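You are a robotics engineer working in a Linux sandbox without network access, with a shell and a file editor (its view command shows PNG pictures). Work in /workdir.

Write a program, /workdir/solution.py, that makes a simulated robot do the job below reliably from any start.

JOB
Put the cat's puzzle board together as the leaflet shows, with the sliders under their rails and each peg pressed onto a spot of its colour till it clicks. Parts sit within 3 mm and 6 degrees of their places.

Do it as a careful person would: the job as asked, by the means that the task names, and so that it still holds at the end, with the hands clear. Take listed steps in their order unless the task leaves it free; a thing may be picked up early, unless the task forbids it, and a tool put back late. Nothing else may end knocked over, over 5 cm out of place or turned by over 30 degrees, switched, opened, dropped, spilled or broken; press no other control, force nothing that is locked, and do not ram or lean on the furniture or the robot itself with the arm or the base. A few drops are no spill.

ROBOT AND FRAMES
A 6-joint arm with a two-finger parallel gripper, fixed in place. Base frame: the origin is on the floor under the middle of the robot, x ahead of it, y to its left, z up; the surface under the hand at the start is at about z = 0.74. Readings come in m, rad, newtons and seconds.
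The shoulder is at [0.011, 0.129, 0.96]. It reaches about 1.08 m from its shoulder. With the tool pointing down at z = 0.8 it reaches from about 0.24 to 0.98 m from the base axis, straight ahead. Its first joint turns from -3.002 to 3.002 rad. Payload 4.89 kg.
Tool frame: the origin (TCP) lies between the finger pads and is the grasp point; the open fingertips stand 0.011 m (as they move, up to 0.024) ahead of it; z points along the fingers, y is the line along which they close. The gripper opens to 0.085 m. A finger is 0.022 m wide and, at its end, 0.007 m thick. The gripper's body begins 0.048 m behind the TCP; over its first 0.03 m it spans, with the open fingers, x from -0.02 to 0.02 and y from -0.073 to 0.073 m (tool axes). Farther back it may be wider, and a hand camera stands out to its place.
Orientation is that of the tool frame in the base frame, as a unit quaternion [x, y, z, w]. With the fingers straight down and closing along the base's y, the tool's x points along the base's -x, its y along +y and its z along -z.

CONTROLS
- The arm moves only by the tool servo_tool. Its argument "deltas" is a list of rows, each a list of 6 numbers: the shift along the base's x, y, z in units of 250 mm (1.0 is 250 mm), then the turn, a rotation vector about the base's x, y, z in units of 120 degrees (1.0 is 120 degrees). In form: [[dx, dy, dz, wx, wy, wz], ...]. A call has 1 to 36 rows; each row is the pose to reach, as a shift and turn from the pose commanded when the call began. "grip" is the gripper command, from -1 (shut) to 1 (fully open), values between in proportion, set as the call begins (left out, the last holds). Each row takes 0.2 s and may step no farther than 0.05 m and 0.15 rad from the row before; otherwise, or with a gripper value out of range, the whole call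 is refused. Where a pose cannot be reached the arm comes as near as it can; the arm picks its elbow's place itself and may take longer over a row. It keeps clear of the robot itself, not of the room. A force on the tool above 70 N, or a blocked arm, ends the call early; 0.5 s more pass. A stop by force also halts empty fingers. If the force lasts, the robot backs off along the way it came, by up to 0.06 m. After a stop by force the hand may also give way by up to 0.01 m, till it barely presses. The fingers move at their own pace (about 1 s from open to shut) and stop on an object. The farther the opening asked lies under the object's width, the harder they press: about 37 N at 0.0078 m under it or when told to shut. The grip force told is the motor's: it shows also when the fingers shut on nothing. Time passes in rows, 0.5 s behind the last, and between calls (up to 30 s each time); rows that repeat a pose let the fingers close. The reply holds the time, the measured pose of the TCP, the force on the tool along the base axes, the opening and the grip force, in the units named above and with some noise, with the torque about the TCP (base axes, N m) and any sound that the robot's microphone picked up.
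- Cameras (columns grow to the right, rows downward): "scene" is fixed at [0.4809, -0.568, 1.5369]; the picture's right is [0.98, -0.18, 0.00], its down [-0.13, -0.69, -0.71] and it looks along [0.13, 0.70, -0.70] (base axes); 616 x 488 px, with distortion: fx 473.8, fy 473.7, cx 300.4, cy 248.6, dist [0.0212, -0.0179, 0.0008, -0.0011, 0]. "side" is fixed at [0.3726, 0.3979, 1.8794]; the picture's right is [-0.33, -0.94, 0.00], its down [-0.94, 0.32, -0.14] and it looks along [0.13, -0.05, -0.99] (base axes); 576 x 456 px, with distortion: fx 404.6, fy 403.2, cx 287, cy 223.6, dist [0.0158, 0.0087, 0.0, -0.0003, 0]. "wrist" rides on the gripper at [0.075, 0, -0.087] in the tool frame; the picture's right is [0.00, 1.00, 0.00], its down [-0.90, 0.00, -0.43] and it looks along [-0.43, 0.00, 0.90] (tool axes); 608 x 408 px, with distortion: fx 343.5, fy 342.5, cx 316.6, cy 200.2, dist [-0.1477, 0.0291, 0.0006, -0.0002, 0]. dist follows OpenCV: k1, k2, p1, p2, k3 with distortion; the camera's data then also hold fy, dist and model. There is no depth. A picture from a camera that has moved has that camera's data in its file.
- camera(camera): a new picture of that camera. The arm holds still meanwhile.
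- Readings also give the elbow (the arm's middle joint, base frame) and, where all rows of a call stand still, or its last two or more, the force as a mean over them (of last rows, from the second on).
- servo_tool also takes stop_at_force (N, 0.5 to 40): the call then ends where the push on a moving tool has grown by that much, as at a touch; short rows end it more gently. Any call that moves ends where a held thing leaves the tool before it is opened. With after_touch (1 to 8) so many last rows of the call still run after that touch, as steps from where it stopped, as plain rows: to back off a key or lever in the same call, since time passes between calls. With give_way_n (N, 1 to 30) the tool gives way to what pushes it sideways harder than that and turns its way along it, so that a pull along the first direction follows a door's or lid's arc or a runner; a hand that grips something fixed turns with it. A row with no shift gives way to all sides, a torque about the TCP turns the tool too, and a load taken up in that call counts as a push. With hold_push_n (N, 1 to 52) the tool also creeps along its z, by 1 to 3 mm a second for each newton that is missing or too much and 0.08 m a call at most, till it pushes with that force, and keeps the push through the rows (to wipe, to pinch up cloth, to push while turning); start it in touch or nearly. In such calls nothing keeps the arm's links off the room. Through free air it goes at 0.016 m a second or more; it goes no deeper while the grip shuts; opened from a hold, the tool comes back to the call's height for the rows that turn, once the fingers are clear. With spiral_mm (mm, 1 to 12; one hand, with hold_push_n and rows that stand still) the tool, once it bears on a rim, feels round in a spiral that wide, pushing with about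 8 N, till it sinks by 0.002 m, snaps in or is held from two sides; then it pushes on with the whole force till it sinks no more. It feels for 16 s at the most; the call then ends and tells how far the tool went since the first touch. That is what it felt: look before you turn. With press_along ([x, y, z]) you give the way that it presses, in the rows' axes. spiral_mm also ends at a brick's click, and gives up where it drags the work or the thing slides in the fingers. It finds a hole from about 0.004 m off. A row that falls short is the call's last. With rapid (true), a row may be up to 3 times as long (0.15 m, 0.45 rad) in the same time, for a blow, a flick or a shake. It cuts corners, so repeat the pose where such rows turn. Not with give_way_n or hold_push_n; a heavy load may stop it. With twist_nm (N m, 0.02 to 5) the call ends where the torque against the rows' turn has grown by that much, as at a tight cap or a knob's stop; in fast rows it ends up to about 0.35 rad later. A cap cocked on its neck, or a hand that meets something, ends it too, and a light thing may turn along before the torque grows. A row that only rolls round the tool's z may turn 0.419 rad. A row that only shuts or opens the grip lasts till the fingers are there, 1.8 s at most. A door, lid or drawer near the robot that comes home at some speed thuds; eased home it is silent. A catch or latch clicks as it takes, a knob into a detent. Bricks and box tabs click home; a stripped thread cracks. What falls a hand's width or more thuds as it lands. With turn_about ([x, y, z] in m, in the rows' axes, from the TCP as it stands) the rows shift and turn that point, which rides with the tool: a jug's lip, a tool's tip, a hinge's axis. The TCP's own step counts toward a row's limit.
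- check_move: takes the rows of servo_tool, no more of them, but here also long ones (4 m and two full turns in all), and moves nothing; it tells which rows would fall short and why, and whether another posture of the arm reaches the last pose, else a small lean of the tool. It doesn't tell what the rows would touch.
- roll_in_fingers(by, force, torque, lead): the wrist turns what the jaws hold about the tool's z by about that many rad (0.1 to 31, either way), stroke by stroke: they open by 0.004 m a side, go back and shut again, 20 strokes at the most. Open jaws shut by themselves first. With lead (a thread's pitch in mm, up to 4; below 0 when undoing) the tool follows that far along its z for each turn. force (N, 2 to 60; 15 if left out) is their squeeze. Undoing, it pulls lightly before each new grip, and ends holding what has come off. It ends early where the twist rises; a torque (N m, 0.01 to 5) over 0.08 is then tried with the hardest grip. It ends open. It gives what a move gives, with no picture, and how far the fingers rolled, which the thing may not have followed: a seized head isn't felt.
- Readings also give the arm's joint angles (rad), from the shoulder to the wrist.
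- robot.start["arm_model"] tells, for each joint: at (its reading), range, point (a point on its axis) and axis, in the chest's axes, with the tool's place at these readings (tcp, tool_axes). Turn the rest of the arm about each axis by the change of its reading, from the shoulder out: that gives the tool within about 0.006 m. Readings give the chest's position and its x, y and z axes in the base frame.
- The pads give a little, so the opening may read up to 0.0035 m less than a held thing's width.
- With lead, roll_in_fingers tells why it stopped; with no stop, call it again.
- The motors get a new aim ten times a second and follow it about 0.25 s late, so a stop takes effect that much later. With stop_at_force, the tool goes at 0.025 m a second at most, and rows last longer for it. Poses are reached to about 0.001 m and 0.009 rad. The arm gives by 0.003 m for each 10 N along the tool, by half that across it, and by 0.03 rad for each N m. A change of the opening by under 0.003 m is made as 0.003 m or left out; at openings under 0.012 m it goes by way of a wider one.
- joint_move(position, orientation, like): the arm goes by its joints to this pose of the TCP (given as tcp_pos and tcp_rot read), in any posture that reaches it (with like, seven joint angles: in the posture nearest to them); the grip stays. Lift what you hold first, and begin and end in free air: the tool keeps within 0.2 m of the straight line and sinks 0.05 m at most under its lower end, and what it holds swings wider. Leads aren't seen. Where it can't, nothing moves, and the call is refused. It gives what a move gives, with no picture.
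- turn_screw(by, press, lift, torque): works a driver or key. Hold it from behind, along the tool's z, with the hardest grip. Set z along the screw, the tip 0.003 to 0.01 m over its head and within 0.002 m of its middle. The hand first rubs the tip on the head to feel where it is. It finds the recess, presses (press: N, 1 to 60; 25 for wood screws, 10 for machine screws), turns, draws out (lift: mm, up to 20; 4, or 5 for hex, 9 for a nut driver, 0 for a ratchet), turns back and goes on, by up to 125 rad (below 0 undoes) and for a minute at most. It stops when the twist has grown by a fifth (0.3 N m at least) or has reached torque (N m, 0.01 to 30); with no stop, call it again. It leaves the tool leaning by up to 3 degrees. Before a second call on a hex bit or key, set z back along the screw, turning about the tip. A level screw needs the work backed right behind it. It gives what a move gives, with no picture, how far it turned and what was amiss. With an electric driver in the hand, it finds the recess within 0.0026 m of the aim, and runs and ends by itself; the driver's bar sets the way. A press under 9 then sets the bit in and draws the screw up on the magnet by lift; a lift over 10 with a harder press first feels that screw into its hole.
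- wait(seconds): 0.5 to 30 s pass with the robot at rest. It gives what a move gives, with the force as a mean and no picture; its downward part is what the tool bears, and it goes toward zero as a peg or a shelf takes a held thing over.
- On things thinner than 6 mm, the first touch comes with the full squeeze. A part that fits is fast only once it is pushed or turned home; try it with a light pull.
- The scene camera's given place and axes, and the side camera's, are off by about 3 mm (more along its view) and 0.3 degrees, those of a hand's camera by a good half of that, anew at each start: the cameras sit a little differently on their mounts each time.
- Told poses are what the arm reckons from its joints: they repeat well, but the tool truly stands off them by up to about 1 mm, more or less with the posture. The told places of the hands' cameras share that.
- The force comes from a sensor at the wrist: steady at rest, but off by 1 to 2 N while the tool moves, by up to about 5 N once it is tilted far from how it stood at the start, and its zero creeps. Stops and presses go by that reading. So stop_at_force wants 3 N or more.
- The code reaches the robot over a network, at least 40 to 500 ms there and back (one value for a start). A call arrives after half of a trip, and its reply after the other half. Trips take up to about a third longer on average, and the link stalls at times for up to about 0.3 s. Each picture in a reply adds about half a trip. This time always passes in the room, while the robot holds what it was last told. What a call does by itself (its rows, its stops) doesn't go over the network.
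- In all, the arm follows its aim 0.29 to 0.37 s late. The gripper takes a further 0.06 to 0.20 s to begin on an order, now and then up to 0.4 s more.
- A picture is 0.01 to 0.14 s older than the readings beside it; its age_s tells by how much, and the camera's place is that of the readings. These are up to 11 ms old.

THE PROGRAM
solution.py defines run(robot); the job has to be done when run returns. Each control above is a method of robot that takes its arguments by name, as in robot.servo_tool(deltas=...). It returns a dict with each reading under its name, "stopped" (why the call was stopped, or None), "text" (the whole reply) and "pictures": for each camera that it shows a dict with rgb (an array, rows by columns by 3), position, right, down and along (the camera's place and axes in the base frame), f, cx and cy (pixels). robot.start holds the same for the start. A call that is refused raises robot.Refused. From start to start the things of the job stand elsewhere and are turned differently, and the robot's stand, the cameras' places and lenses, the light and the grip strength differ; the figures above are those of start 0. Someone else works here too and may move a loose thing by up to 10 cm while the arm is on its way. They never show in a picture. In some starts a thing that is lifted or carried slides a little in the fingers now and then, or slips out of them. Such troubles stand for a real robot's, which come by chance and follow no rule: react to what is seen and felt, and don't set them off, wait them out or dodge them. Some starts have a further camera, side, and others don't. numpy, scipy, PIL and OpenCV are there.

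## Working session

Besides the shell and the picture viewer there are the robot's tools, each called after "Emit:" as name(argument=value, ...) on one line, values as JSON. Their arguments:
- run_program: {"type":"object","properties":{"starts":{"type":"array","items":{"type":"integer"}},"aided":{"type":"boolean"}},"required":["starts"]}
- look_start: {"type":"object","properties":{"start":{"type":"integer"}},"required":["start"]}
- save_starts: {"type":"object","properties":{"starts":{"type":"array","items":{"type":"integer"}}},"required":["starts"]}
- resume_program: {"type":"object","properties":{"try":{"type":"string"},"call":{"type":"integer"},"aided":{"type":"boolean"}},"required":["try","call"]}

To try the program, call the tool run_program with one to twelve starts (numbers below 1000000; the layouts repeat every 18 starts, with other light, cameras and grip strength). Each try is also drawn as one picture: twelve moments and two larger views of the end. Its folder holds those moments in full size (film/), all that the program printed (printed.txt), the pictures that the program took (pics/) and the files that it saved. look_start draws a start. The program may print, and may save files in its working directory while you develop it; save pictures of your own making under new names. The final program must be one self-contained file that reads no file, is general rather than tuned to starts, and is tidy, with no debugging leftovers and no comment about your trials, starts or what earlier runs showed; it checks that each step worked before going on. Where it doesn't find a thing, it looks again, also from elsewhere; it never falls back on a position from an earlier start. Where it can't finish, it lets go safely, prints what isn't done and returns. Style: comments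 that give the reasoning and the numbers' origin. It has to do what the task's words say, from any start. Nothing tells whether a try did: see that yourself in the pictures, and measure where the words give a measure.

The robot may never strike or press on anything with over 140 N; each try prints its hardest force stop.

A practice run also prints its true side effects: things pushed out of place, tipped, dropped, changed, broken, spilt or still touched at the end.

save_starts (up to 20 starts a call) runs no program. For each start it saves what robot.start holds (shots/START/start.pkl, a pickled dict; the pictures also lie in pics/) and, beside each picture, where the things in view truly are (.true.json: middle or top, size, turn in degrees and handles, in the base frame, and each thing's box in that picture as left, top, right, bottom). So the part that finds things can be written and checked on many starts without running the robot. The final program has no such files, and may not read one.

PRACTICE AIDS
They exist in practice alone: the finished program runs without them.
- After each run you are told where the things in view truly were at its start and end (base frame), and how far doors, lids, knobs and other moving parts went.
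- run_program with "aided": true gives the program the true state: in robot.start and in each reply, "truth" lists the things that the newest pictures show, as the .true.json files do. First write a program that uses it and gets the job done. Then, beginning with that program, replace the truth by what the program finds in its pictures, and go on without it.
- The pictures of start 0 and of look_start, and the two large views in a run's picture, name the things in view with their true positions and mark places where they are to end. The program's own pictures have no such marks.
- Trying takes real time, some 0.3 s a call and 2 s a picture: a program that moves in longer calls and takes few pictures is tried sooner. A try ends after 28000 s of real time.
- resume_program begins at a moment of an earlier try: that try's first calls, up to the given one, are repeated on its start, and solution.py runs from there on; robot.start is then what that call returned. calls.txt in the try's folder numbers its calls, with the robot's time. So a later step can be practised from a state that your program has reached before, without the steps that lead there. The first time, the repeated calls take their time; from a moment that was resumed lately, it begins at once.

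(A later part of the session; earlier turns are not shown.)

View /workdir/dev/v/ends_054.png

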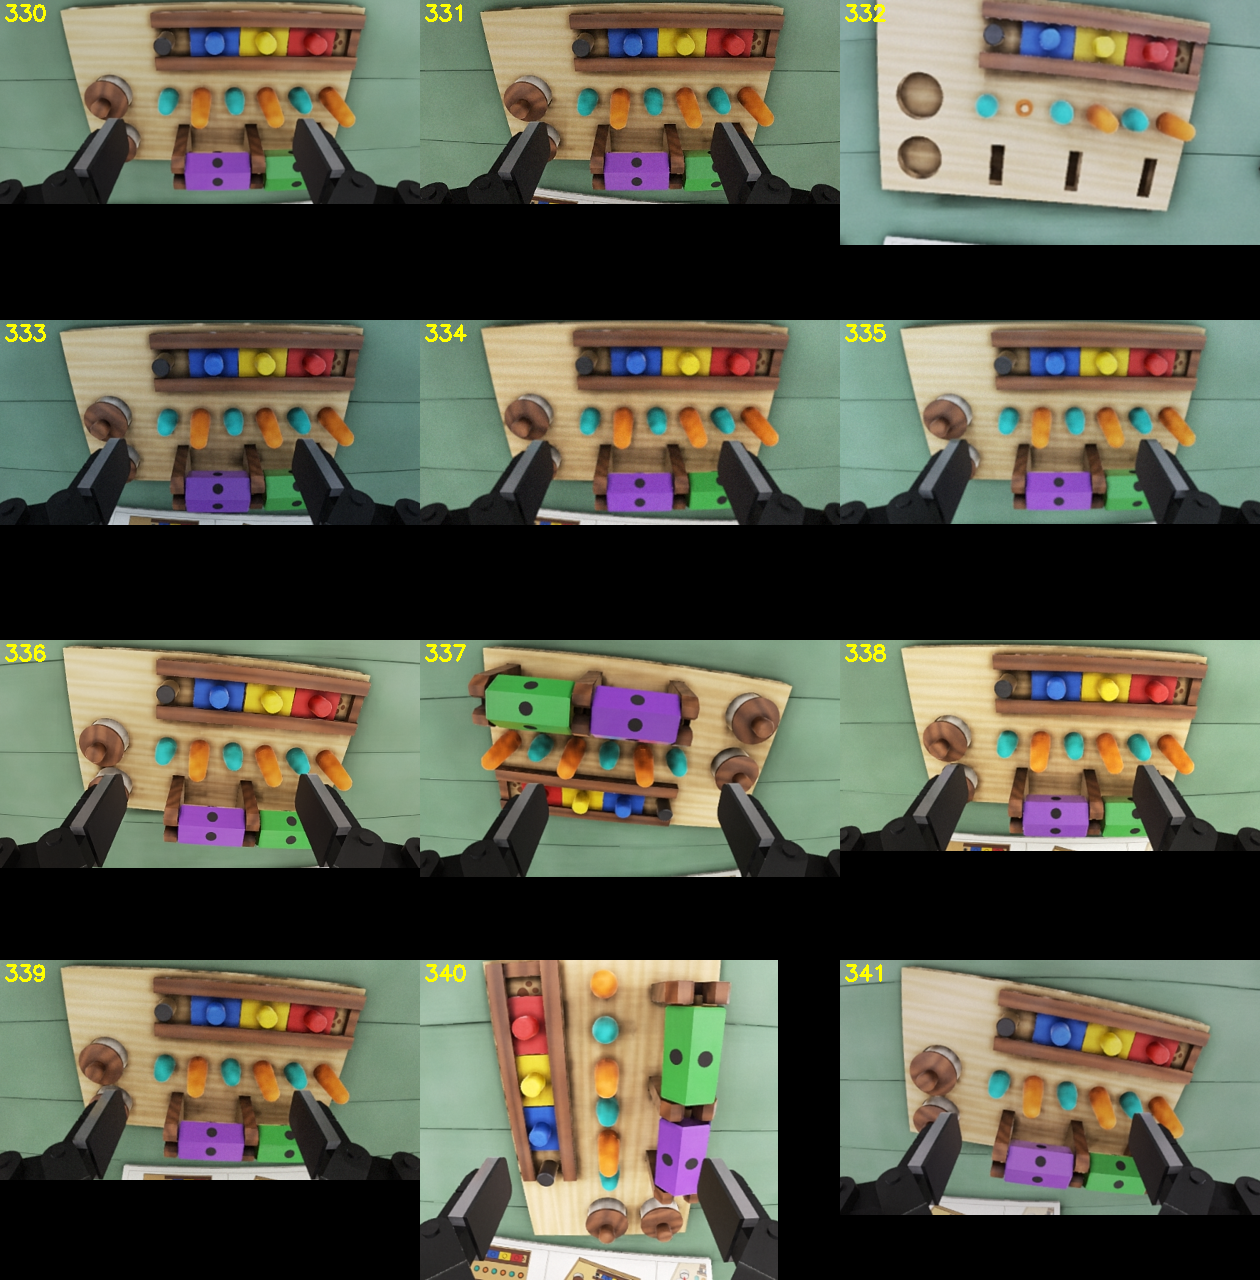

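```bash
cd /workdir; ls runs/054_start330 runs/054_start330/film | head -50; cat dev/ends.py; head -3 dev/t034.txt; ls runs/054_start330/pics | tail -5; cat runs/054_start332/printed.txt
```

```text
runs/054_start330:
calls.txt
film
film.png
pics
printed.txt
solution.py

runs/054_start330/film:
00_0s.png
01_57s.png
02_93s.png
03_142s.png
04_200s.png
05_283s.png
06_398s.png
07_548s.png
08_756s.png
09_884s.png
10_1032s.png
11_1177s.png
"""Montage of the last close-ups of a run, and an independent fit of all six pegs' heights."""
import sys,glob,json,cv2,numpy as np
sys.path.insert(0,'/workdir')
import solution as S
from PIL import Image
run=sys.argv[1]; tiles=[]
def load(p):
    j=json.load(open(p[:-4]+'.json')); j=dict(j); j['rgb']=np.array(Image.open(p).convert('RGB')); return j
for d in sorted(glob.glob(f'/workdir/runs/{run}_start*'),key=lambda d:int(d.split('start')[1])):
    ps=sorted(glob.glob(d+'/pics/*_wrist.png'),key=lambda p:int(p.split('/')[-1].split('_')[0]))
    cam=S.Camera(); first=[S.View(load(p),cam,0.085) for p in ps[1:10]]; ps=ps[-3:]
    S.calibrate(cam,S.fit_board(S.find_board(first[:6]),first[6:],[],reaches=(12,8,5))[0],first)
    views=[S.View(load(p),cam,0.085) for p in ps]
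    B=S.find_board(views)
    seats=lambda B:[S.apply(B@pl.pose,pc) for pl in S.PLACES for pc in pl.kind.pieces]
    for _ in range(2): B,ag,_n=S.fit_board(B,views,seats(B),reaches=(12,8,5,3))
    out=[]
    for pl in S.PLACES:
        if pl.kind in S.PEGS:
            solids=[(B,S.BOARD_PLANES)]+[(B@q.pose,q.kind.planes) for q in S.PLACES if q is not pl]
            fits=[S.fit_part(pl.kind,S.shifted(B@pl.pose,S.EZ*z),views,solids,[.004,.004,.006,0,0,0]) for z in (0,.006)]
            T,a=max(fits,key=lambda f:f[1]); e=(S.inverse(B)@T-pl.pose)[:3,3]*1000
            out.append(f'{np.hypot(*e[:2]):.1f}/{e[2]:+.1f}({a:.1f})')
    print(d.split('/')[-1],f'board {ag:.2f}',' '.join(out))
    v=views[1]; px=v.project(S.apply(B,S.block((-165,165),(-105,105),(0,100))))
    x0,y0=np.maximum(px.min(0).astype(int),0); x1,y1=px.max(0).astype(int)
    im=load(ps[1])['rgb'][y0:y1,x0:x1]; s=min(420/im.shape[1],320/im.shape[0]); im=cv2.resize(im,None,fx=s,fy=s,interpolation=cv2.INTER_CUBIC)
    t=np.zeros((320,420,3),np.uint8); t[:im.shape[0],:im.shape[1]]=im[:320,:420]
    cv2.putText(t,d.split('start')[1],(4,20),0,0.7,(255,255,0),2); tiles.append(t)
while len(tiles)%3: tiles.append(tiles[0]*0)
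Image.fromarray(np.vstack([np.hstack(tiles[i:i+3]) for i in range(0,len(tiles),3)])).save(f'/workdir/dev/v/ends_{run}.png')
300 759 -61 -95 705 47 700 -4 696 -54 691 -103 827 -21 834 61 820 -103 830 19 823 -62 747 -178 810 -184 810 -185 746 -179 773 73 763 -37
302 840 76 -90 777 181 776 131 776 79 776 29 904 122 905 204 904 40 905 163 904 82 902 -41 902 -41 838 -41 838 -41 843 211 842 100
303 777 48 -92 717 153 715 103 713 52 711 3 839 10 846 174 843 92 843 133 840 51 835 -72 835 -72 771 -70 771 -69 784 183 780 72
724_wrist.png
726_wrist.json
726_wrist.png
728_wrist.json
728_wrist.png
Setback: stopped in row 15: the held thing left the tool; the commanded pose is now the measured one
Setback: no orange peg can be found
Setback: no orange peg can be found
Setback: no orange peg can be found
Setback: no orange peg can be found
Setback: no orange peg can be found
Setback: no orange peg can be found
Setback: no orange peg can be found
Setback: no orange peg can be found
Setback: no orange peg can be found
Setback: no orange peg can be found
Setback: no orange peg can be found
Setback: no orange peg can be found
Stopped: too many setbacks
Not put in: orange peg, upright, upright, upright, purple drum, green drum, cup, cup, cover, cover
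```

```bash
cd /workdir; sed -n 1,400p dev/src/g_job.py
```

```text
# ---------------------------------------------------------------- the job

DOWN = np.diag([-1.0, 1, -1])  # fingers straight down, camera on the robot's side
OVERHEAD = TABLE + 0.34  # the tool's height for surveys: above the leaflet and anything else on a table
OVER_PARTS = 0.1  # the empty hand travels this high, so it clears even an upright that someone has moved
# Shifts in the board's frame at which a part is tried again. Under a firm push a peg's mouth finds its stud
# from about 1 mm off, and a drum has 1.2 mm of play at each end between its uprights.
PEG_HOPS = [heading(angle * DEG) * radius * MM
            for radius, first in ((1.3, 0), (2.4, 30)) for angle in range(first, 360, 60)]
DRUM_HOPS = [EX * shift * MM for shift in (1.5, -1.5, 3, -3)]
ROUNDS = 25  # moves and second looks allowed for each place; without setbacks it takes one to three


class Job:
    def __init__(self, robot):
        self.robot, self.arm, self.world, self.camera = robot, Arm(robot), World(), Camera()
        self.hold = None  # the held part's pose in the tool frame
        self.empty = 0  # at a smaller opening than this the jaws have lost it
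        self.doubt = None  # where something has gone wrong and needs a second look
        self.looks = 0  # second looks so far
        self.trying = None  # the tool's pose for the grip or the release that is under way

    # ------------------------------------------------------------ looking

    def cloud(self):
        """Points on all that moves with the tool; empty jaws open fully on the way, to clear the camera's view."""
        held = self.world.held
        if held:
            return np.vstack([hand_cloud(self.arm.opening), apply(self.hold, held.kind.skin[::3])])
        return hand_cloud(self.arm.opening, OPEN)

    def picture_from(self, goal, relief):
        """Travels to a pose, or to as near above it as there is room for, and takes a picture."""
        arm, held, cloud = self.arm, self.world.held, self.cloud()
        # A part is carried low and at 0.1 m/s, so that it doesn't get far if it slips out.
        options = {"gap": held.kind.hover + 2 * MM, "step": 0.021} if held else {"opening": OPEN, "floor": OVER_PARTS}
        arm.travel(arm.lifted(arm.reachable(goal), relief, cloud, 15 * MM), relief, cloud, pause=1, **options)
        return self.picture()

    def picture(self):
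        arm = self.arm
        view = View(self.robot.camera(camera="wrist")["pictures"]["wrist"], self.camera, arm.opening)
        arm.pose = pose(arm.pose[:3, 3], view.tool[:3, :3])
        arm.aim = turned(arm.aim, 0.3 * turn_between(arm.aim, arm.pose), arm.aim[:3, 3])
        if self.world.held:
            self.world.held.pose = view.tool @ self.hold
            view.fingers |= view.paint(self.world.held.pieces, grow=3)
        return view

    def overview(self, middle):
        """Six pictures from overhead that cover the table round a point."""
        self.arm.rise(max(OVERHEAD - self.arm.pose[2, 3], 0))
        side, nothing = np.sign(self.arm.pose[1, 3] - middle[1]) or 1, Relief(World())
        return [self.picture_from(pose((middle[0] + dx, middle[1] + side * dy, OVERHEAD), DOWN), nothing)
                for dx, dy in ((-0.17, 0.33), (-0.17, 0), (-0.17, -0.33), (0.03, -0.33), (0.03, 0), (0.03, 0.33))]

    def look_round(self, point, distance=0.32, rolls=(-85, 0, 85)):
        """Pictures of a point from several sides: the camera swings round as the tool rolls."""
        relief = Relief(self.world)
        goals = [pose(point - axes @ (LENS + distance * LENS_AXES[:, 2]), axes)
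                 for axes in (turn(EZ * roll * DEG) @ DOWN for roll in rolls)]
        last_joint = self.arm.linkage.solve(np.array([self.arm.aim, goals[0], goals[-1]]))[0][:, 5]
        order = 1 if abs(last_joint[1] - last_joint[0]) < abs(last_joint[2] - last_joint[0]) else -1
        return [self.picture_from(goal, relief) for goal in goals[::order]]

    def survey(self):
        """Finds the board, the table and the parts, and calibrates the hand camera on the board."""
        fixed = [View(picture, Camera()) for name, picture in self.robot.start["pictures"].items() if name != "wrist"]
        guess = find_board(fixed) if fixed else None
        middles = [np.array([0.75, y]) for y in (0, 0.4, -0.4)]  # three sweeps cover all that the arm reaches
        for middle in middles if guess is None else [guess[:3, 3]] + middles:
            self.camera.mount = np.eye(4)
            world = self.world = World()
            views = self.overview(middle)
            world.board = find_board(views)
            if world.board is None:
                continue
            self.camera.learn_light(views, world.board)
            world.map_table(views)
            close = self.look_round(world.board[:3, 3])
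            rough = fit_board(world.board, close, [], reaches=(12, 8, 5))[0]
            world.board = calibrate(self.camera, rough, views + close)
            note("survey", "", world.board, fit_board(world.board, close, [])[1], self.camera.glare, *self.camera.mount[:3, 3] / MM)
            if fit_board(world.board, close, [])[1] > 0.7:
                world.find_leaflet(views)  # more exactly, now that the camera is calibrated
                world.search(views + close)
                return
        raise Trouble("the board is nowhere to be seen")

    def look_again(self):
        """After a setback: looks at the board, frees the hand, looks round where it happened and, for what
        is still missing, further afield. Each time the camera stands a little differently."""
        arm, world = self.arm, self.world
        self.looks += 1
        swing = np.sin(2.4 * self.looks)  # steps by the golden angle never repeat
        rolls = np.array([-85, 0, 85]) + 25 * swing
        if world.held and arm.opening < self.empty:
            world.parts.remove(world.held)
            world.held = None
        if world.held:
            self.draw_off_board()
        arm.rise(np.clip(TABLE + 0.2 - arm.pose[2, 3], 0, 0.1))
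        try:
            views = self.look_round(world.board[:3, 3], rolls=rolls)
            world.review_board(views)
        except Trouble:
            views = self.overview(world.board[:3, 3])
            world.review_board(views)
        if world.held:
            self.put_aside()
            views = []
        views += self.look_round(np.r_[self.doubt[:2], TABLE], rolls=rolls)
        world.update(views)
        if world.on_board(self.doubt):
            world.review_board(views)
        if world.missing():
            views = self.overview(world.board[:3, 3] + (0.05 * swing, 0.15 * swing, 0))
            world.find_leaflet(views)
            world.update(views)
        self.doubt = None

    # ------------------------------------------------------------ taking and setting down

    def pick(self, part, move):
        """Takes a last look at the part, feels down round it and checks by the opening that the jaws have it."""
        arm, world = self.arm, self.world
        part.pose = move.start
        tool = part.pose @ move.grip
        world.update([self.picture_from(shifted(tool, -BACK * tool[:3, 2]), Relief(world))])
        if part not in world.parts or np.linalg.norm(part.pose[:3, 3] - move.start[:3, 3]) > 8 * MM:
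            raise Trouble(f"the {part.kind.name} is no longer where it was")
        note("pick", part.kind.name, part.pose @ move.grip, tool)
        tool, opening = part.pose @ move.grip, min(move.width + move.play, OPEN)
        if Relief(world, without=[part]).headroom(apply(tool, hand_cloud(opening)), Relief.TIGHT) < -MM:
            raise Trouble(f"something is in the way of the {part.kind.name}")
        arm.set_jaws(opening)
        relief, cloud = Relief(world), hand_cloud(opening)
        arm.travel(arm.lifted(shifted(tool, EZ * 5 * MM), relief, cloud, 6 * MM), relief, cloud, gap=6 * MM)
        if arm.feel(tool, force=7) and arm.pose[2, 3] > tool[2, 3] + 2.5 * MM:
            raise Trouble(f"the fingers met something on the way to the {part.kind.name}")
        # About half of the full squeeze spares the cup's thin wall, and keeps a peg held by its ends from shooting out.
        asked = move.width - 5 * MM if on_ends(move.grip[:3, 1]) else move.width - 4 * MM if part.kind is CUP else 0
        self.empty = max(asked + MM, 0.6 * move.width - 3 * MM)
        arm.set_jaws(asked)
        if not self.empty < arm.opening < move.width + 3 * MM:
            arm.set_jaws(opening)
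            raise Trouble(f"the jaws didn't get the {part.kind.name}")
        world.held, self.hold = part, inverse(arm.pose) @ part.pose
        self.hold[1, 3] = inverse(move.grip)[1, 3]  # the jaws draw the part into their middle

    def draw_off_board(self):
        """Over the board, lifts the held part the first bit by feel: were it fast, the board would come with it."""
        arm, world, part = self.arm, self.world, self.world.held
        part.pose = arm.pose @ self.hold
        if world.on_board(part.middle) and arm.is_fast():
            studs = [place for place in world.open_places() if part.kind in PEGS and place.kind is part.kind and
                     np.linalg.norm((world.board @ place.pose - part.pose)[:3, 3]) < 12 * MM]
            self.let_go()
            # A peg that holds fast and is right down on a stud of its colour has snapped on, heard or not.
            if studs and self.press(part, studs[0]):
                world.fill(studs[0], part)
            else:  # it may have slid in the jaws, so only new pictures can tell where it is
                world.parts.remove(part)
            raise Trouble(f"the {part.kind.name} is fast to the board")

    def carry(self, T):
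        """Brings the held part over pose T and looks at what is below; returns that view."""
        arm, world, part = self.arm, self.world, self.world.held
        view = self.picture_from(shifted(T @ inverse(self.hold), EZ * part.kind.hover), Relief(world))
        if arm.opening < self.empty:
            raise Trouble(f"the {part.kind.name} has slipped out")
        if world.on_board(T[:3, 3]):
            world.track_board([view])
        world.update([view])
        return view

    def let_go(self, place=None):
        """Opens the jaws and rises; the part stays where they held it, or in a place."""
        arm, world, part = self.arm, self.world, self.world.held
        part.pose, world.held = arm.pose @ self.hold, None
        if place:
            world.fill(place, part)
        arm.set_jaws(min(arm.opening + PLAY + 2 * MM, OPEN))
        arm.rise(25 * MM)

    def set_down(self, T):
        arm, part = self.arm, self.world.held
        self.carry(T)
        if Relief(self.world).headroom(apply(T, part.kind.skin), Relief.TIGHT) < -2 * MM:
            raise Trouble("the free spot has been taken")
        # However the part may have shifted in the jaws, it or the fingers touch the table before they open.
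        tool = T @ inverse(self.hold)
        room = apply(tool, hand_cloud(arm.opening))[:, 2].min() - TABLE
        arm.feel(shifted(tool, -EZ * (room + 4 * MM)), force=5)
        note("down", "", arm.pose, tool)
        self.let_go()
        part.pose = T
        if part.kind.squat and T[2, 2] > 0.7:
            part.pose = part.kind.lying(turn(swing_to(T[:3, 2], EZ)) @ T[:3, :3], np.r_[part.middle[:2], TABLE])
        elif not part.kind.is_flat(T):  # only new pictures can tell how it has settled
            self.world.parts.remove(part)
            self.doubt = part.middle

    def put_aside(self):
        """Sets the held part down, so that it can be looked at and taken afresh."""
        part = self.world.held
        move = Planner(self.arm.linkage, self.world, part).move_aside(inverse(self.hold), self.arm.opening)
        if move is None:
            raise Trouble(f"there is no room to set the {part.kind.name} down")
        self.trying = move.end @ move.grip
        self.set_down(move.end)

    # ------------------------------------------------------------ putting in

    def tool_for(self, seat, offset):
        """The tool's pose that has the held part this far from its seat, both given in the board's frame."""
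        return self.world.board @ shifted(seat, offset) @ inverse(self.hold)

    def slide_in(self, place, seat):
        """A slider comes down before the track's open end and goes along under the rails."""
        arm, world, part = self.arm, self.world, self.world.held
        if not world.in_track(part):
            self.carry(world.board @ shifted(seat, place.way))
            if not arm.feel(self.tool_for(seat, place.way - EZ * 5 * MM), force=4):
                raise Trouble("the slider doesn't come down on the board")
        # It bears on the board now, which tells how it really sits in the jaws.
        offset = apply(inverse(world.board), (arm.pose @ self.hold)[:3, 3]) - seat[:3, 3]
        note("touch", offset / MM)
        self.hold = inverse(arm.pose) @ shifted(arm.pose @ self.hold, -EZ * offset[2])
        # It goes in half way up the 1.5 mm of play that it has under the rails.
        float_ = EZ * 0.7 * MM
        arm.follow([self.tool_for(seat, offset * EX + float_)])
        goal = self.tool_for(seat, float_)
        arm.feel(goal, force=6)
        note("slid", "", arm.pose, goal)
        self.let_go(place if np.linalg.norm(arm.pose[:3, 3] - goal[:3, 3]) < 2.5 * MM else None)

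    def line_up(self, place, seat):
        """Brings the held part over its place; returns its seat, as the last look has it.

        Pegs and drums have to be true to a millimetre. Seen in one picture with what they go on, the
        errors of the camera and the arm cancel.
        """
        world, part = self.world, self.world.held
        view = self.carry(world.board @ shifted(seat, place.way))
        self.arm.clicked = False
        if part.kind in DRUMS:
            upright = min((other for other in world.parts if other.kind is UPRIGHT and other.place),
                          key=lambda other: np.linalg.norm(other.middle - view.eye[:3, 3]))
            spread = [3 * MM, 3 * MM, 0, 0, 0, 0]
            T, agreement = fit_part(UPRIGHT, upright.pose, [view], world.solids(without=upright), spread)
            note("upright", "", T, upright.pose, agreement)
            if agreement > 0.5:
                seat = shifted(seat, (T - upright.pose)[:3, 3] @ world.board[:3, :3])
        if part.kind in PEGS + DRUMS:
            T, agreement = fit_held(part.kind, part.pose, view)
            shift = apply(T, part.kind.middle) - part.middle
            note("held", "", T, part.pose, agreement, *shift @ view.tool[:3, :3] / MM)
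            if agreement < 0.55 or np.linalg.norm(shift) > 3 * MM:
                raise Trouble(f"the {part.kind.name} has shifted in the jaws")
            self.hold = shifted(self.hold, shift @ view.tool[:3, :3])
        self.arm.move(self.tool_for(seat, place.way + EZ * part.kind.hover))
        return seat

    def height(self, seat):
        """How far the held part is above its seat."""
        return self.arm.pose[2, 3] - self.tool_for(seat, 0 * EZ)[2, 3]

    def lower(self, seat, shift=0 * EZ, force=5):
        """Lowers the held part over its seat till it bears on something."""
        if not self.arm.feel(self.tool_for(seat, shift - EZ * (8 * MM + force * GIVE)), force=force):
            raise Trouble(f"the {self.world.held.kind.name} meets nothing at its place")
        note("touch", "", self.arm.pose, self.tool_for(seat, 0 * EZ))

    def hop_in(self, seat, hops, height, force):
        """Lowers the held part, here and then at each of the hops, till it gets below a height over its seat.
        Dragging it round in a spiral would swing it in the jaws."""
        arm, hops = self.arm, list(hops)
        self.lower(seat, force=force)
        while self.height(seat) > height and not arm.clicked:
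            if not hops:
                raise Trouble(f"the {self.world.held.kind.name} doesn't find its way in")
            hop, up = hops.pop(0), EZ * 5 * MM
            arm.follow([shifted(arm.aim, up), self.tool_for(seat, hop + EZ * self.height(seat) + up)])
            self.lower(seat, hop, force)

    def hang_in(self, place, seat):
        """A drum goes down between two uprights till its axle lies in their notches."""
        self.hop_in(self.line_up(place, seat), DRUM_HOPS, 3 * MM, force=5)
        self.let_go(place)

    def sink_in(self, place, seat):
        """The pin, an upright, a cup or a cover goes into its hole."""
        arm, seat = self.arm, self.line_up(place, seat)
        self.lower(seat)
        first, depth = self.height(seat), place.way[2]
        if first > 2.5 * MM:
            # It stands on the rim, or it has slid down in the jaws and is in already.
            arm.push(10, spiral_mm=3)
            last = self.height(seat)
            note("pushed", round(last / MM, 1))
            if arm.opening < self.empty:
                raise Trouble(f"the {place.kind.name} has slipped out")
            sunk = last < max(depth - 8 * MM, 3 * MM) or first - last > 0.6 * depth
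            if not (sunk or (last < place.kind.slide and arm.is_caught())):
                raise Trouble(f"the {place.kind.name} doesn't find its way in")
        self.let_go(place)

    def snap_on(self, place, seat):
        """A peg stands 9.5 mm high on top of its stud, and 6 mm high once its mouth is over it."""
        arm, peg, seat = self.arm, self.world.held, self.line_up(place, seat)
        self.hop_in(seat, PEG_HOPS, 8 * MM, force=18)
        if self.height(seat) < 1.5 * MM and not arm.clicked:
            raise Trouble(f"the {peg.kind.name} is down without a click")
        # Aiming 12 mm too deep makes some 30 N; beyond that the peg only slides in the jaws.
        arm.feel(shifted(arm.aim, -EZ * (self.height(seat) + 12 * MM)), force=40)
        note("pressed", arm.clicked, arm.pose, self.tool_for(seat, 0 * EZ))
        self.let_go()
        if not arm.clicked:
            self.press(peg, place)
        if arm.clicked:  # a peg that was pressed aslant may only snap as the push comes off
            self.world.fill(place, peg)

    def press(self, peg, place):
        """Presses on a peg's head with the shut fingers, which can't slide down it as the open ones do.
        Tells whether the head is then as low as that of a seated peg."""
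        arm, axes = self.arm, self.arm.aim[:3, :3]
        peg.pose = self.world.board @ place.pose
        tool = pose(apply(peg.pose, EZ * peg.kind.height) - axes[:, 2] * tip_lead(0), axes)
        arm.move(shifted(tool, EZ * 25 * MM))
        arm.set_jaws(0)
        arm.feel(shifted(tool, -EZ * 5 * MM), force=6)
        note("head", "", arm.pose, tool)
        if arm.pose[2, 3] > tool[2, 3] - 2 * MM:  # any lower, and there is no peg under them
            arm.push(52)  # the most that the robot holds; a push fit may take 45 N
        note("head pressed", arm.clicked, arm.pose, tool)
        down = abs(arm.pose[2, 3] - tool[2, 3]) < 2 * MM
        arm.rise(25 * MM)
        return down

    # ------------------------------------------------------------ the steps in their order

    def choose(self, place):
        """The part to take next and its move. If others box it in, one of those has to go first."""
        world, linkage = self.world, self.arm.linkage
        loose = [part for part in world.parts if not part.place]
        wanted = [part for part in loose if part.kind is place.kind]
        wanted.sort(key=lambda part: np.linalg.norm(part.middle - self.arm.pose[:3, 3]))
        fallen = [part for part in wanted if world.on_board(part.middle)]  # in the way there, so they go first
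        for group in fallen, [part for part in wanted if part not in fallen]:
            for part in group:
                move = Planner(linkage, world, part).first_move(place)
                if move:
                    return part, move
            for part in group:
                ends = np.array([part.middle, (world.board @ place.pose)[:3, 3]])
                gaps = {other: np.linalg.norm(other.middle - ends, axis=1).min()
                        for other in loose if other is not part and not world.in_track(other)}
                others = sorted((other for other in gaps if gaps[other] < 0.15), key=gaps.get)
                # The nearest few whose absence opens a route; the last of them is certainly in the way.
                count = next((n for n in range(1, len(others) + 1)
                              if Planner(linkage, world, part, without=others[:n]).first_move(place)), 0)
                for other in others[:count][::-1]:
                    move = Planner(linkage, world, other).clearing_move()
                    if move:
                        return other, move
            for part, play in product(group, (PLAY, LEAST_PLAY)):
                move = None if world.in_track(part) else Planner(linkage, world, part, play).makeshift_move()
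                if move:
                    return part, move
        for part in wanted:  # perhaps it was seen wrongly; it is sought afresh
            world.parts.remove(part)
        raise Trouble(f"no {place.kind.name} can be " + ("got at" if wanted else "found"))

    def advance(self, place):
        """Makes one move towards filling a place."""
        world = self.world
        part, move = self.choose(place)
        note("move", part.kind.name, move)
        kind, seat = part.kind, inverse(world.board) @ move.end
        put_in = (self.slide_in if kind in SLIDERS else self.snap_on if kind in PEGS else
                  self.hang_in if kind in DRUMS else self.sink_in)
        self.trying = move.start @ move.grip
        self.pick(part, move)
        if not world.in_track(part):
            self.draw_off_board()
        self.trying = move.end @ move.grip
        if not move.last:
            self.set_down(move.end)
            return
        put_in(place, seat)
        views = self.look_round(part.middle, 0.19, (-50, 50))
        world.track_board(views)
        if part.place:
            world.check_seat(part, views)
        if not part.place:
            raise Trouble(f"the {part.kind.name} doesn't sit in its place")
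```

```bash
cd /workdir; sed -n 400,520p dev/src/g_job.py; cat dev/src/e_arm.py
```

```text
    def work(self):
        """Fills the places in their order, and checks the whole board once more at the end."""
        self.survey()
        world, rounds = self.world, Counter()
        if world.missing():
            self.doubt = world.board[:3, 3]
        while True:
            place = next(iter(world.open_places()), None)
            rounds[place] += 1
            self.trying = None
            if rounds[place] > ROUNDS:
                raise Trouble("too many setbacks")
            try:
                if self.doubt is not None:
                    self.look_again()
                elif place:
                    self.advance(place)
                else:
                    world.review_board(self.look_round(world.board[:3, 3], 0.3))
                    if not world.open_places():
                        return
                    self.doubt = world.board[:3, 3]
            except Trouble as why:
                print("Setback:", why)
                self.doubt = self.arm.pose[:3, 3]
                world.failed += [] if self.trying is None else [self.trying]

    def leave(self):
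        """Ends with the jaws empty and the hand well above everything."""
        arm, world = self.arm, self.world
        try:
            if world.held:
                self.draw_off_board()
                self.put_aside()
        except Trouble:
            if world.held:
                arm.feel(shifted(arm.aim, EZ * (TABLE - arm.aim[2, 3])), force=5)
                arm.set_jaws(min(arm.opening + PLAY, OPEN))
        arm.rise(max(OVERHEAD - arm.pose[2, 3], 0))


def run(robot):
    job = Job(robot)
    for stage in job.work, job.leave:
        try:
            stage()
        except Trouble as why:
            print("Stopped:", why)
    left = [place.kind.name for place in job.world.open_places()]
    print("Not put in: " + ", ".join(left) if left else "The puzzle is put together.")


# ---------------------------------------------------------------- the arm

class Linkage:
    """The arm's kinematics, from its model in robot.start. Joints 2 to 4 are parallel, so there is
    a closed form; the posture is the one that the arm starts in, with the elbow up."""

    def __init__(self, start):
        model, real = start["arm_model"], [0, 1, 3, 4, 5, 6]  # the third of the seven readings never moves
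        chest = np.array(start["chest position"], float)
        self.at, self.limits = np.array(model["at"])[real], np.array(model["range"])[real]
        self.points, self.axes = np.array(model["point"])[real] + chest, unit(np.array(model["axis"])[real])
        self.home = pose(model["tcp"] + chest, Rotation.from_matrix(np.array(model["tool_axes"]).T).as_matrix())
        links = np.diff(self.points, axis=0)
        self.upper, self.fore = np.linalg.norm(np.cross(links[1:3], self.axes[1]), axis=1)
        self.aside, self.wrist = links[:4].sum(0) @ self.axes[1], -links[4] @ self.axes[4]
        self.hand = (self.home[:3, 3] - self.points[4]) @ self.axes[5]
        self.zero = 0
        self.zero = self.at - self.solve(self.home)[0]

    def solve(self, T):
        """For tool poses: the joint angles, the reach to spare (below 0: too far), and points along
        the middle of the forearm and the wrist."""
        def dot(a, b):
            return np.sum(a * b, -1)

        x, y, z = (T[..., :3, k] for k in range(3))
        last = T[..., :3, 3] - z * self.hand - self.points[0]
        away = np.maximum(np.hypot(last[..., 0], last[..., 1]), self.aside)
        q1 = np.arctan2(last[..., 1], last[..., 0]) - np.arcsin(self.aside / away)
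        out = np.stack([np.cos(q1), np.sin(q1), 0 * q1], -1)
        side = np.cross(EZ, out)
        fifth = unit(np.cross(side, z))
        first = last + fifth * self.wrist
        r, h = dot(first, out), first[..., 2]
        cosine = (r * r + h * h - self.upper ** 2 - self.fore ** 2) / (2 * self.upper * self.fore)
        q3 = np.arccos(np.clip(cosine, -1, 1))
        q2 = np.arctan2(r, h) - np.arctan2(self.fore * np.sin(q3), self.upper + self.fore * np.cos(q3))
        q4 = q2 + q3 + np.arctan2(-fifth[..., 2], -dot(fifth, out))
        angles = np.stack([q1, q2, q3, q4, np.arccos(dot(z, side)), np.arctan2(-dot(y, fifth), dot(x, fifth))], -1)
        elbow = self.upper * (out * np.sin(q2)[..., None] + EZ * np.cos(q2)[..., None])
        bend = first - side * self.aside
        # Each of the wrist's housings stands out some 4 cm behind its joint.
        tubes = [(elbow, bend, 14), (bend - side * 0.04, first, 7), (first + fifth * 0.04, last, 6)]
        links = np.concatenate([np.linspace(a, b, n, axis=-2) for a, b, n in tubes], -2)
        return angles + self.zero, self.upper + self.fore - np.hypot(r, h), links + self.points[0]

    def tool(self, angles):
        T = self.home
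        for axis, point, change in list(zip(self.axes, self.points, angles - self.at))[::-1]:
            T = turned(T, axis * change, point)
        return T


LINK_RADIUS = 48 * MM  # the wrist's housings, with a few mm to spare
GIVE = 0.4 * MM  # under a push the robot's aim lies deeper than the tool, by about this much a newton


class Arm:
    """Moves the tool to poses in the base frame and keeps the latest readings.

    pose is where the tool is. aim is the pose that the robot was last told, from which rows count;
    friction in the joints leaves the two up to a millimetre apart. load is the upward force on the
    tool, counted from the last reading in free air, since the sensor's zero creeps.
    """

    def __init__(self, robot):
        self.robot, self.linkage = robot, Linkage(robot.start)
        self.clicked, self.tare = False, 0
        self.take(robot.start, self.linkage.home, True)

    def take(self, reading, asked, stopped):
        self.opening, self.load = reading["opening"], reading["ft_force"][2] - self.tare
        self.clicked |= any(sound in str(reading.get("heard")) for sound in ("snap", "click"))
        read = pose(reading["tcp_pos"], Rotation.from_quat(reading["tcp_rot"]).as_matrix())
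        # The reading of the tool's turn is noisy, so the turn asked for stands unless they clearly differ.
        self.pose = pose(read[:3, 3], asked[:3, :3]) if np.linalg.norm(turn_between(asked, read)) < 0.02 else read
        arrived = not stopped and np.linalg.norm(read[:3, 3] - asked[:3, 3]) < 2 * MM
        self.aim = blend(asked, self.pose, 0.3) if arrived else self.pose

    def follow(self, poses, step=0.045, pause=0, opening=None, **options):
        """Goes through the poses in rows of `step` and 0.14 rad at most, just under the robot's limits.
        Returns why it stopped early, or None."""
        rows = [self.aim]
        for T in poses:
            start = rows[-1]
            length, angle = np.linalg.norm(T[:3, 3] - start[:3, 3]), np.linalg.norm(turn_between(start, T))
            count = int(max(length / step, angle / 0.14))
            rows += [blend(start, T, (k + 1) / (count + 1)) for k in range(count + 1)]
        rows += rows[-1:] * pause
        if opening is not None:
            options["grip"] = float(np.clip(2 * opening / OPEN - 1, -1, 1))
        while len(rows) > 1:
            # A row's turn is a rotation vector from the call's first pose, which holds up to half a turn.
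            start, batch = rows[0], rows[1:23]
            deltas = [np.r_[(T[:3, 3] - start[:3, 3]) / 0.25, turn_between(start, T) / (120 * DEG)].tolist()
                      for T in batch]
            try:
                reading = self.robot.servo_tool(deltas=deltas, **options)
            except self.robot.Refused as why:
                raise Trouble(why) from why
            self.take(reading, batch[-1], reading["stopped"])
            if reading["stopped"]:
                return reading["stopped"]
            rows = rows[len(batch):]
        return None

    def move(self, T, **options):
        """Straight to a pose through free air. After a push the robot's aim lies deeper than the tool
        got, so the first tries may fall short."""
        for _ in range(4):
            stopped = self.follow([T], **options)
            if stopped:
                raise Trouble(stopped)
            if np.linalg.norm(self.pose[:3, 3] - T[:3, 3]) < 3 * MM:
                return
        raise Trouble("the arm doesn't get to its pose")

    def rise(self, height):
        self.move(self.reachable(shifted(self.aim, EZ * height)), step=0.02)

    def feel(self, *poses, force):
        """Slowly through the poses; tells whether something was touched on the way. The sensor is up to 2 N
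        off while the tool moves, so 4 to 7 N is as light a touch as can be trusted."""
        stopped = self.follow(poses, step=5 * MM, stop_at_force=force)
        if stopped and "force" not in stopped:
            raise Trouble(stopped)
        return bool(stopped)

    def push(self, force, **options):
        """Presses straight down for two seconds, or as long as the options take."""
        return self.follow([self.aim], pause=9, hold_push_n=force, press_along=[0, 0, -1], **options)

    def ease(self, rise=0):
        """Takes a push off, and rises that much further."""
        if rise or self.load > 4:
            self.follow([shifted(self.aim, EZ * (rise + GIVE * max(self.load, 0)))])

    def is_caught(self):
        """Whether what the jaws hold is down in a hole: raised off its seat, it can't go sideways.
        The loose board, at about 1 kg, stands the 4 N that tell."""
        self.ease(2.5 * MM)
        start = self.aim
        caught = self.feel(shifted(start, start[:3, 1] * 5 * MM), force=4)
        self.follow([start])
        return caught

    def is_fast(self):
        """Whether what the jaws hold is fixed to the board; if not, it ends up lifted by 20 mm.

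        A part that only rubs in its hole comes free within some 5 mm, while the board's weight (5 N at
        the least, at its end) stays on the tool. No part weighs over 1 N.
        """
        self.ease()
        start = self.aim
        clear = self.reachable(shifted(start, EZ * 20 * MM))
        if self.load > -3.5 and not self.feel(clear, force=4) and self.load > -3.5:
            return False
        self.follow([shifted(self.aim, EZ * 9 * MM)], step=3 * MM, pause=2)
        fast = self.load < -3.5
        self.move(start if fast else clear, step=5 * MM)
        return fast

    def set_jaws(self, opening):
        self.follow([self.aim], opening=opening)

    def reachable(self, T):
        """The pose, drawn in towards the base as far as it has to be."""
        for _ in range(3):
            lack = np.maximum(2 * MM - self.linkage.solve(T)[1], 0)
            T = shifted(T, -unit((T[..., :3, 3] - self.linkage.points[0]) * (1, 1, 0)) * lack[..., None])
        return T

    def lifted(self, T, relief, cloud, gap):
        """Poses raised till the cloud (in the tool frame) and the links pass `gap` above everything."""
        room = np.minimum(relief.headroom(apply(T, cloud), Relief.ROOMY),
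                          relief.headroom(self.linkage.solve(T)[2], Relief.WIDE) - LINK_RADIUS + gap)
        return self.reachable(shifted(T, np.maximum(gap - room, 0)[..., None] * EZ))

    def travel(self, goal, relief, cloud, gap=18 * MM, floor=0, step=0.048, **options):
        """Up, across and down to the goal, with the cloud's lowest point at least `floor` over the table.

        The tool goes straight, which keeps it over the table, and turns as the joints would, which
        keeps them off their limits.
        """
        ends = self.linkage.solve(np.array([self.aim, goal]))[0]
        length, angle = np.linalg.norm(goal[:3, 3] - self.aim[:3, 3]), np.abs(ends[1] - ends[0]).max()
        count = int(max(length / 0.04, angle / 0.13)) + 1  # of rows, each checked at four points
        way = np.array([self.linkage.tool(angles) for angles in np.linspace(*ends, 4 * count + 1)])
        way[:, :3, 3] = np.linspace(self.aim[:3, 3], goal[:3, 3], len(way))
        way[0], way[-1] = self.aim, goal
        way = self.reachable(way)
        lift = np.maximum(self.lifted(way, relief, cloud, gap)[:, 2, 3] - way[:, 2, 3],
                          TABLE + floor - apply(way, cloud)[..., 2].min(1))
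        # The arm lags and cuts corners, so it rises a row early; and it doesn't dip between two obstacles.
        lift = maximum_filter1d(lift, 13)
        lift = np.minimum(np.maximum.accumulate(lift), np.maximum.accumulate(lift[::-1])[::-1])
        way = self.reachable(shifted(way, lift[:, None] * EZ))[::4]
        if lift[0] > 2 * MM:
            self.move(way[0], step=0.03)
        stopped = self.follow(way[1:], step=step, **options)
        if stopped:
            raise Trouble(stopped)
        if np.linalg.norm(self.pose[:3, 3] - goal[:3, 3]) > 2 * MM:
            self.move(goal, step=0.03, pause=options.get("pause", 0))
        self.tare, self.load = self.tare + self.load, 0
```

```bash
cd /workdir; grep -n "left the tool" runs/054_start332/calls.txt | head; head -5 runs/054_start332/calls.txt | cut -c1-300; grep -l "left the tool" runs/0[3-5]*/printed.txt | wc -l; ls runs | wc -l
```

```text
1 3.9 s servo_tool
2 6.9 s servo_tool
3 7.2 s camera
4 10.3 s servo_tool
5 10.5 s camera
16
219
```

View /workdir/runs/054_start332/film.png

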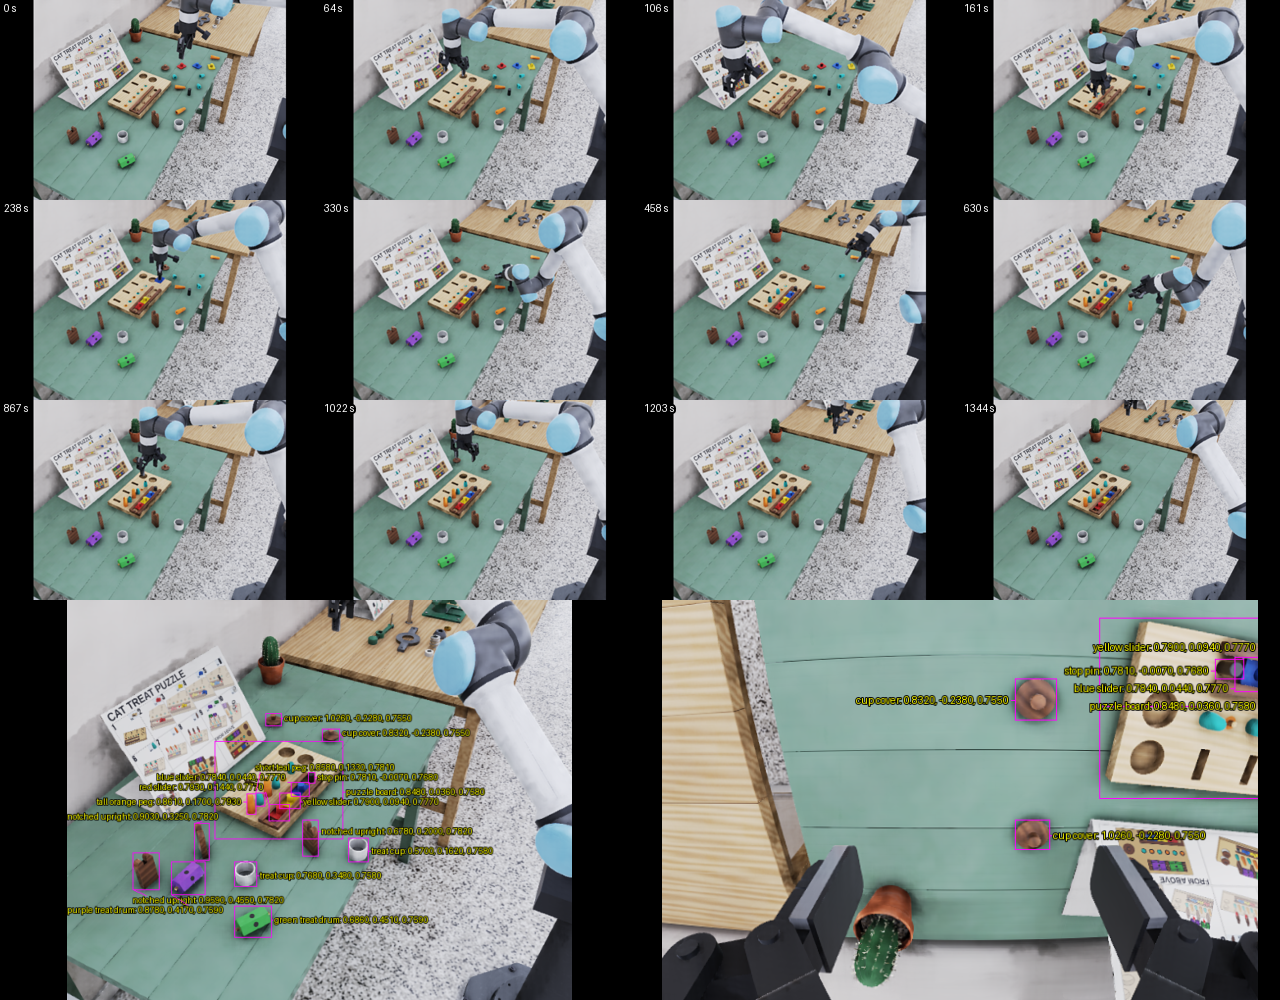

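```bash
cd /workdir; cat dev/debug.py; for f in runs/0[2-5]*/trace.txt; do if grep -q "left the tool" $f; then echo $f $(grep -c "left the tool" $f); fi; done; cat dev/lib.py | head -60
```

```text
# ======== development only ========
import pickle as _pk
np.set_printoptions(precision=1, suppress=True, linewidth=200)
_LOG = []
_print = print


def print(*a, **k):
    if str(a[0]).startswith(("Stopped", "Not put", "The puzzle")):
        _print(*a, **k)
    with open("trace.txt", "a") as f:
        _print(*a, **k, file=f)


_STATE = {"t": 0, "n": 0, "job": None, "truth": {}}
_tilt = lambda T, s=-1: round(float(np.degrees(np.arccos(np.clip(s * T[2, 2], -1, 1)))))


def note(tag, what="", A=None, B=None, *more):
    r = lambda ms: [round(float(m), 2) for m in ms]
    if isinstance(A, Move):
        print(f"\n== {what} t={_STATE['t']} call {_STATE['n']} cost {A.cost:.1f} w {A.width*1000:.0f} tilt {_tilt(A.start@A.grip)}>{_tilt(A.end@A.grip)} last {A.last} at {np.round(A.start[:3,3]*1000)}")
    elif A is not None and np.ndim(B) == 2:
        print(f"  # {tag} {what} d={(A[:3,3]-B[:3,3])*1000} r={np.degrees(turn_between(B,A))}", *r(more))
    elif A is not None:
        print(f"  # {tag} {what} at {A[:3,3]*1000} tilt {_tilt(A,1)}", *r((B,) + more))
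    else:
        print("  #", tag, what)


def _same(kind, t):
    return all(x in t["name"] for x in kind.name.split()) and not (kind is CUP and "cover" in t["name"])


class _Spy:
    def __init__(s, r):
        s.r, s.start, s.Refused = r, r.start, r.Refused

    def __getattr__(s, name):
        f = getattr(s.r, name)

        def call(**k):
            try:
                r = f(**k)
            except s.r.Refused as e:
                print("  REFUSED", e)
                raise
            _STATE["n"] += 1
            j = _STATE["job"]
            if name == "camera":
                w = j.world
                _LOG.append(dict(n=_STATE["n"], cam=k["camera"], opening=j.arm.opening, truth=r.get("truth"), board=w.board, mount=j.camera.mount, glare=j.camera.glare,
                                 leaflet=w.leaflet, parts=[(KINDS.index(p.kind), p.pose, PLACES.index(p.place) if p.place else None) for p in w.parts],
                                 held=(KINDS.index(w.held.kind), j.hold) if w.held else None, held_i=w.parts.index(w.held) if w.held else None))
                _pk.dump(_LOG, open("log.pkl", "wb"))
                _pk.dump((np.packbits(w.table), np.packbits(w.tall)), open("maps.pkl", "wb"))
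                print(f"  {_STATE['n']} picture")
                if w.held and r.get("truth"):
                    T = j.arm.pose @ j.hold
                    c = apply(T, w.held.kind.middle)
                    ts = [t for t in r["truth"] if _same(w.held.kind, t)]
                    if ts:
                        t = min(ts, key=lambda t: np.linalg.norm(c - t["centre"]))
                        print(f"  # TRUE held {w.held.kind.name} d={(t['centre']-c)*1000} in tool {(t['centre']-c)@j.arm.pose[:3,:3]*1000} tilt {t['tilt']} for {_tilt(T,1)}")
            else:
                _STATE["t"] = r["time"]
                known = ("time", "tcp_", "ft_force", "wrist_torque", "opening", "finger_force", "joint", "elbow", "chest", "truth")
                extra = " | ".join(l for l in r["text"].splitlines() if not l.startswith(known))[:330]
                if "heard" in extra and "keys" not in _STATE:
                    _STATE["keys"] = 1
                    print("  KEYS", list(r), r.get("heard"))
                o = {a: (round(b, 2) if isinstance(b, float) else b) for a, b in k.items() if a not in ("deltas", "press_along")}
                print(f"  {_STATE['n']} t={r['time']} rows {len(k.get('deltas', []))} {o or ''} p={np.array(r['tcp_pos'])*1000} F={r['ft_force']} o={r['opening']*1000:.1f}/{r['finger_force']} {extra}")
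            return r
        return call


_init = Job.__init__


def _spy_init(self, robot):
    _STATE["job"] = self
    _init(self, _Spy(robot))


Job.__init__ = _spy_init
runs/033_start112/trace.txt 6
runs/033_start116/trace.txt 2
runs/033_start208/trace.txt 2
runs/033_start253/trace.txt 2
runs/033_start256/trace.txt 2
runs/033_start287/trace.txt 2
runs/033_start51021/trace.txt 6
runs/037_start4006/trace.txt 2
runs/041_start100/trace.txt 12
runs/041_start101/trace.txt 1
runs/041_start102/trace.txt 10
runs/041_start103/trace.txt 4
runs/041_start104/trace.txt 4
runs/041_start105/trace.txt 6
runs/041_start106/trace.txt 4
runs/041_start107/trace.txt 6
runs/041_start108/trace.txt 2
runs/041_start109/trace.txt 3
runs/045_start110/trace.txt 8
runs/045_start111/trace.txt 3
runs/045_start112/trace.txt 4
runs/045_start113/trace.txt 1
runs/045_start114/trace.txt 4
runs/045_start115/trace.txt 14
runs/045_start116/trace.txt 7
runs/045_start117/trace.txt 6
runs/045_start300/trace.txt 1
runs/045_start302/trace.txt 5
runs/046_start113/trace.txt 1
runs/048_start116/trace.txt 1
runs/052_start247/trace.txt 2
runs/052_start259/trace.txt 6
runs/052_start276/trace.txt 6
runs/052_start283/trace.txt 4
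runs/052_start295/trace.txt 2
runs/053_start318/trace.txt 2
import glob,pickle,time,sys
_src=''.join(open(f).read() for f in sorted(glob.glob('/workdir/dev/src/*.py')))+'\nVERBOSE=[0]\n'+open('/workdir/dev/debug.py').read().split('def _same')[0].replace('r = lambda ms','if not VERBOSE[0]: return\n    r = lambda ms')
open('/workdir/dev/_all.py','w').write(_src.replace('def print(','def _unused('))
sys.path.insert(0,'/workdir/dev')
from _all import *
np.set_printoptions(precision=3,suppress=True,linewidth=200)
PAL=np.array([(0,0,0),(90,130,110),(230,210,170),(120,60,40),(255,255,255),(130,130,140),(25,25,25),(200,90,60),(255,0,0),(255,255,0),(0,60,255),(0,255,255),(255,140,0),(0,220,0),(170,0,255)],np.uint8)
def loadp(run): return pickle.load(open(f'/workdir/runs/{run}/pics.pkl','rb'))
def mkviews(P):
    cams={k:Camera() for k in('scene','side','wrist')}
    return cams,[View(c,cams[c['cam']],c['opening'] if c['cam']=='wrist' else None) for c in P]
def grid(ims,n,name='/workdir/dev/v/p.png',s=1):
    h=max(i.shape[0] for i in ims);w=max(i.shape[1] for i in ims)
    ims=[np.pad(i.astype(np.uint8),((0,h-i.shape[0]),(0,w-i.shape[1]),(0,0))) for i in ims]
    while len(ims)%n: ims.append(ims[0]*0)
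    im=np.vstack([np.hstack(ims[k:k+n]) for k in range(0,len(ims),n)])
    cv2.imwrite(name,cv2.resize(im,None,fx=s,fy=s,interpolation=cv2.INTER_AREA if s<1 else cv2.INTER_CUBIC)[:,:,::-1])
def draw(im,v,pieces,col=(255,0,255)):
    m=v.paint(pieces).astype(np.uint8);im[(cv2.dilate(m,np.ones((3,3),np.uint8))-m)>0]=col
import json,os
from PIL import Image
class Run:
    def __init__(s,name):
        s.dir=f'/workdir/runs/{name}';s.log={e['n']:e for e in pickle.load(open(s.dir+'/log.pkl','rb'))};s.cam=Camera()
        fs=sorted((f for f in glob.glob(s.dir+'/pics/*.json') if not f.split('/')[-1].startswith('000_') and 'true' not in f),key=lambda f:int(f.split('/')[-1].split('_')[0]))
        assert len(fs)==len(s.log),(len(fs),len(s.log))
        s.files=dict(zip(sorted(s.log),[f[:-5] for f in fs]))
        for n in sorted(s.log)[:3]: s.view(n)
    def pic(s,n):
        f=s.files[n];c=json.load(open(f+'.json'));c['rgb']=np.array(Image.open(f+'.png').convert('RGB'));return c
    def view(s,n):
        e=s.log[n];s.cam.mount=e['mount'];s.cam.glare=e.get('glare',0);c=s.pic(n);v=View(c,s.cam,e['opening']);v.raw=c['rgb'];return v
    def world(s,n):
        e=s.log[n];w=World();w.board,w.leaflet=e['board'],e['leaflet']
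        for i,T,pl in e['parts']:
            p=Part(KINDS[i],T);p.place=None if pl is None else PLACES[pl];w.parts.append(p)
        if os.path.exists(s.dir+'/maps.pkl'): w.table,w.tall=[np.unpackbits(m)[:w.table.size].reshape(w.table.shape)>0 for m in pickle.load(open(s.dir+'/maps.pkl','rb'))]
        if e.get('held_i') is not None: w.held=w.parts[e['held_i']]
        return w
def show_edges(v,kind,T,reach=5,s=2,box=None,solids=()):
    im=cv2.resize(v.raw,None,fx=s,fy=s,interpolation=cv2.INTER_CUBIC)
    pts,nr,out=part_edges(v,kind.pieces,kind.colours,solids,T,reach);px=v.project(pts)
    for p,n,o in zip(px,nr,out):
        cv2.circle(im,tuple(np.int32((p+.5)*s)),1,(255,0,255) if np.isfinite(o) else (255,0,0),-1)
        if np.isfinite(o) and abs(o)>1.3: cv2.circle(im,tuple(np.int32((p+n*o+.5)*s)),1,(255,255,255),-1)
    return im if box is None else im[box[1]*s:box[3]*s,box[0]*s:box[2]*s]
```

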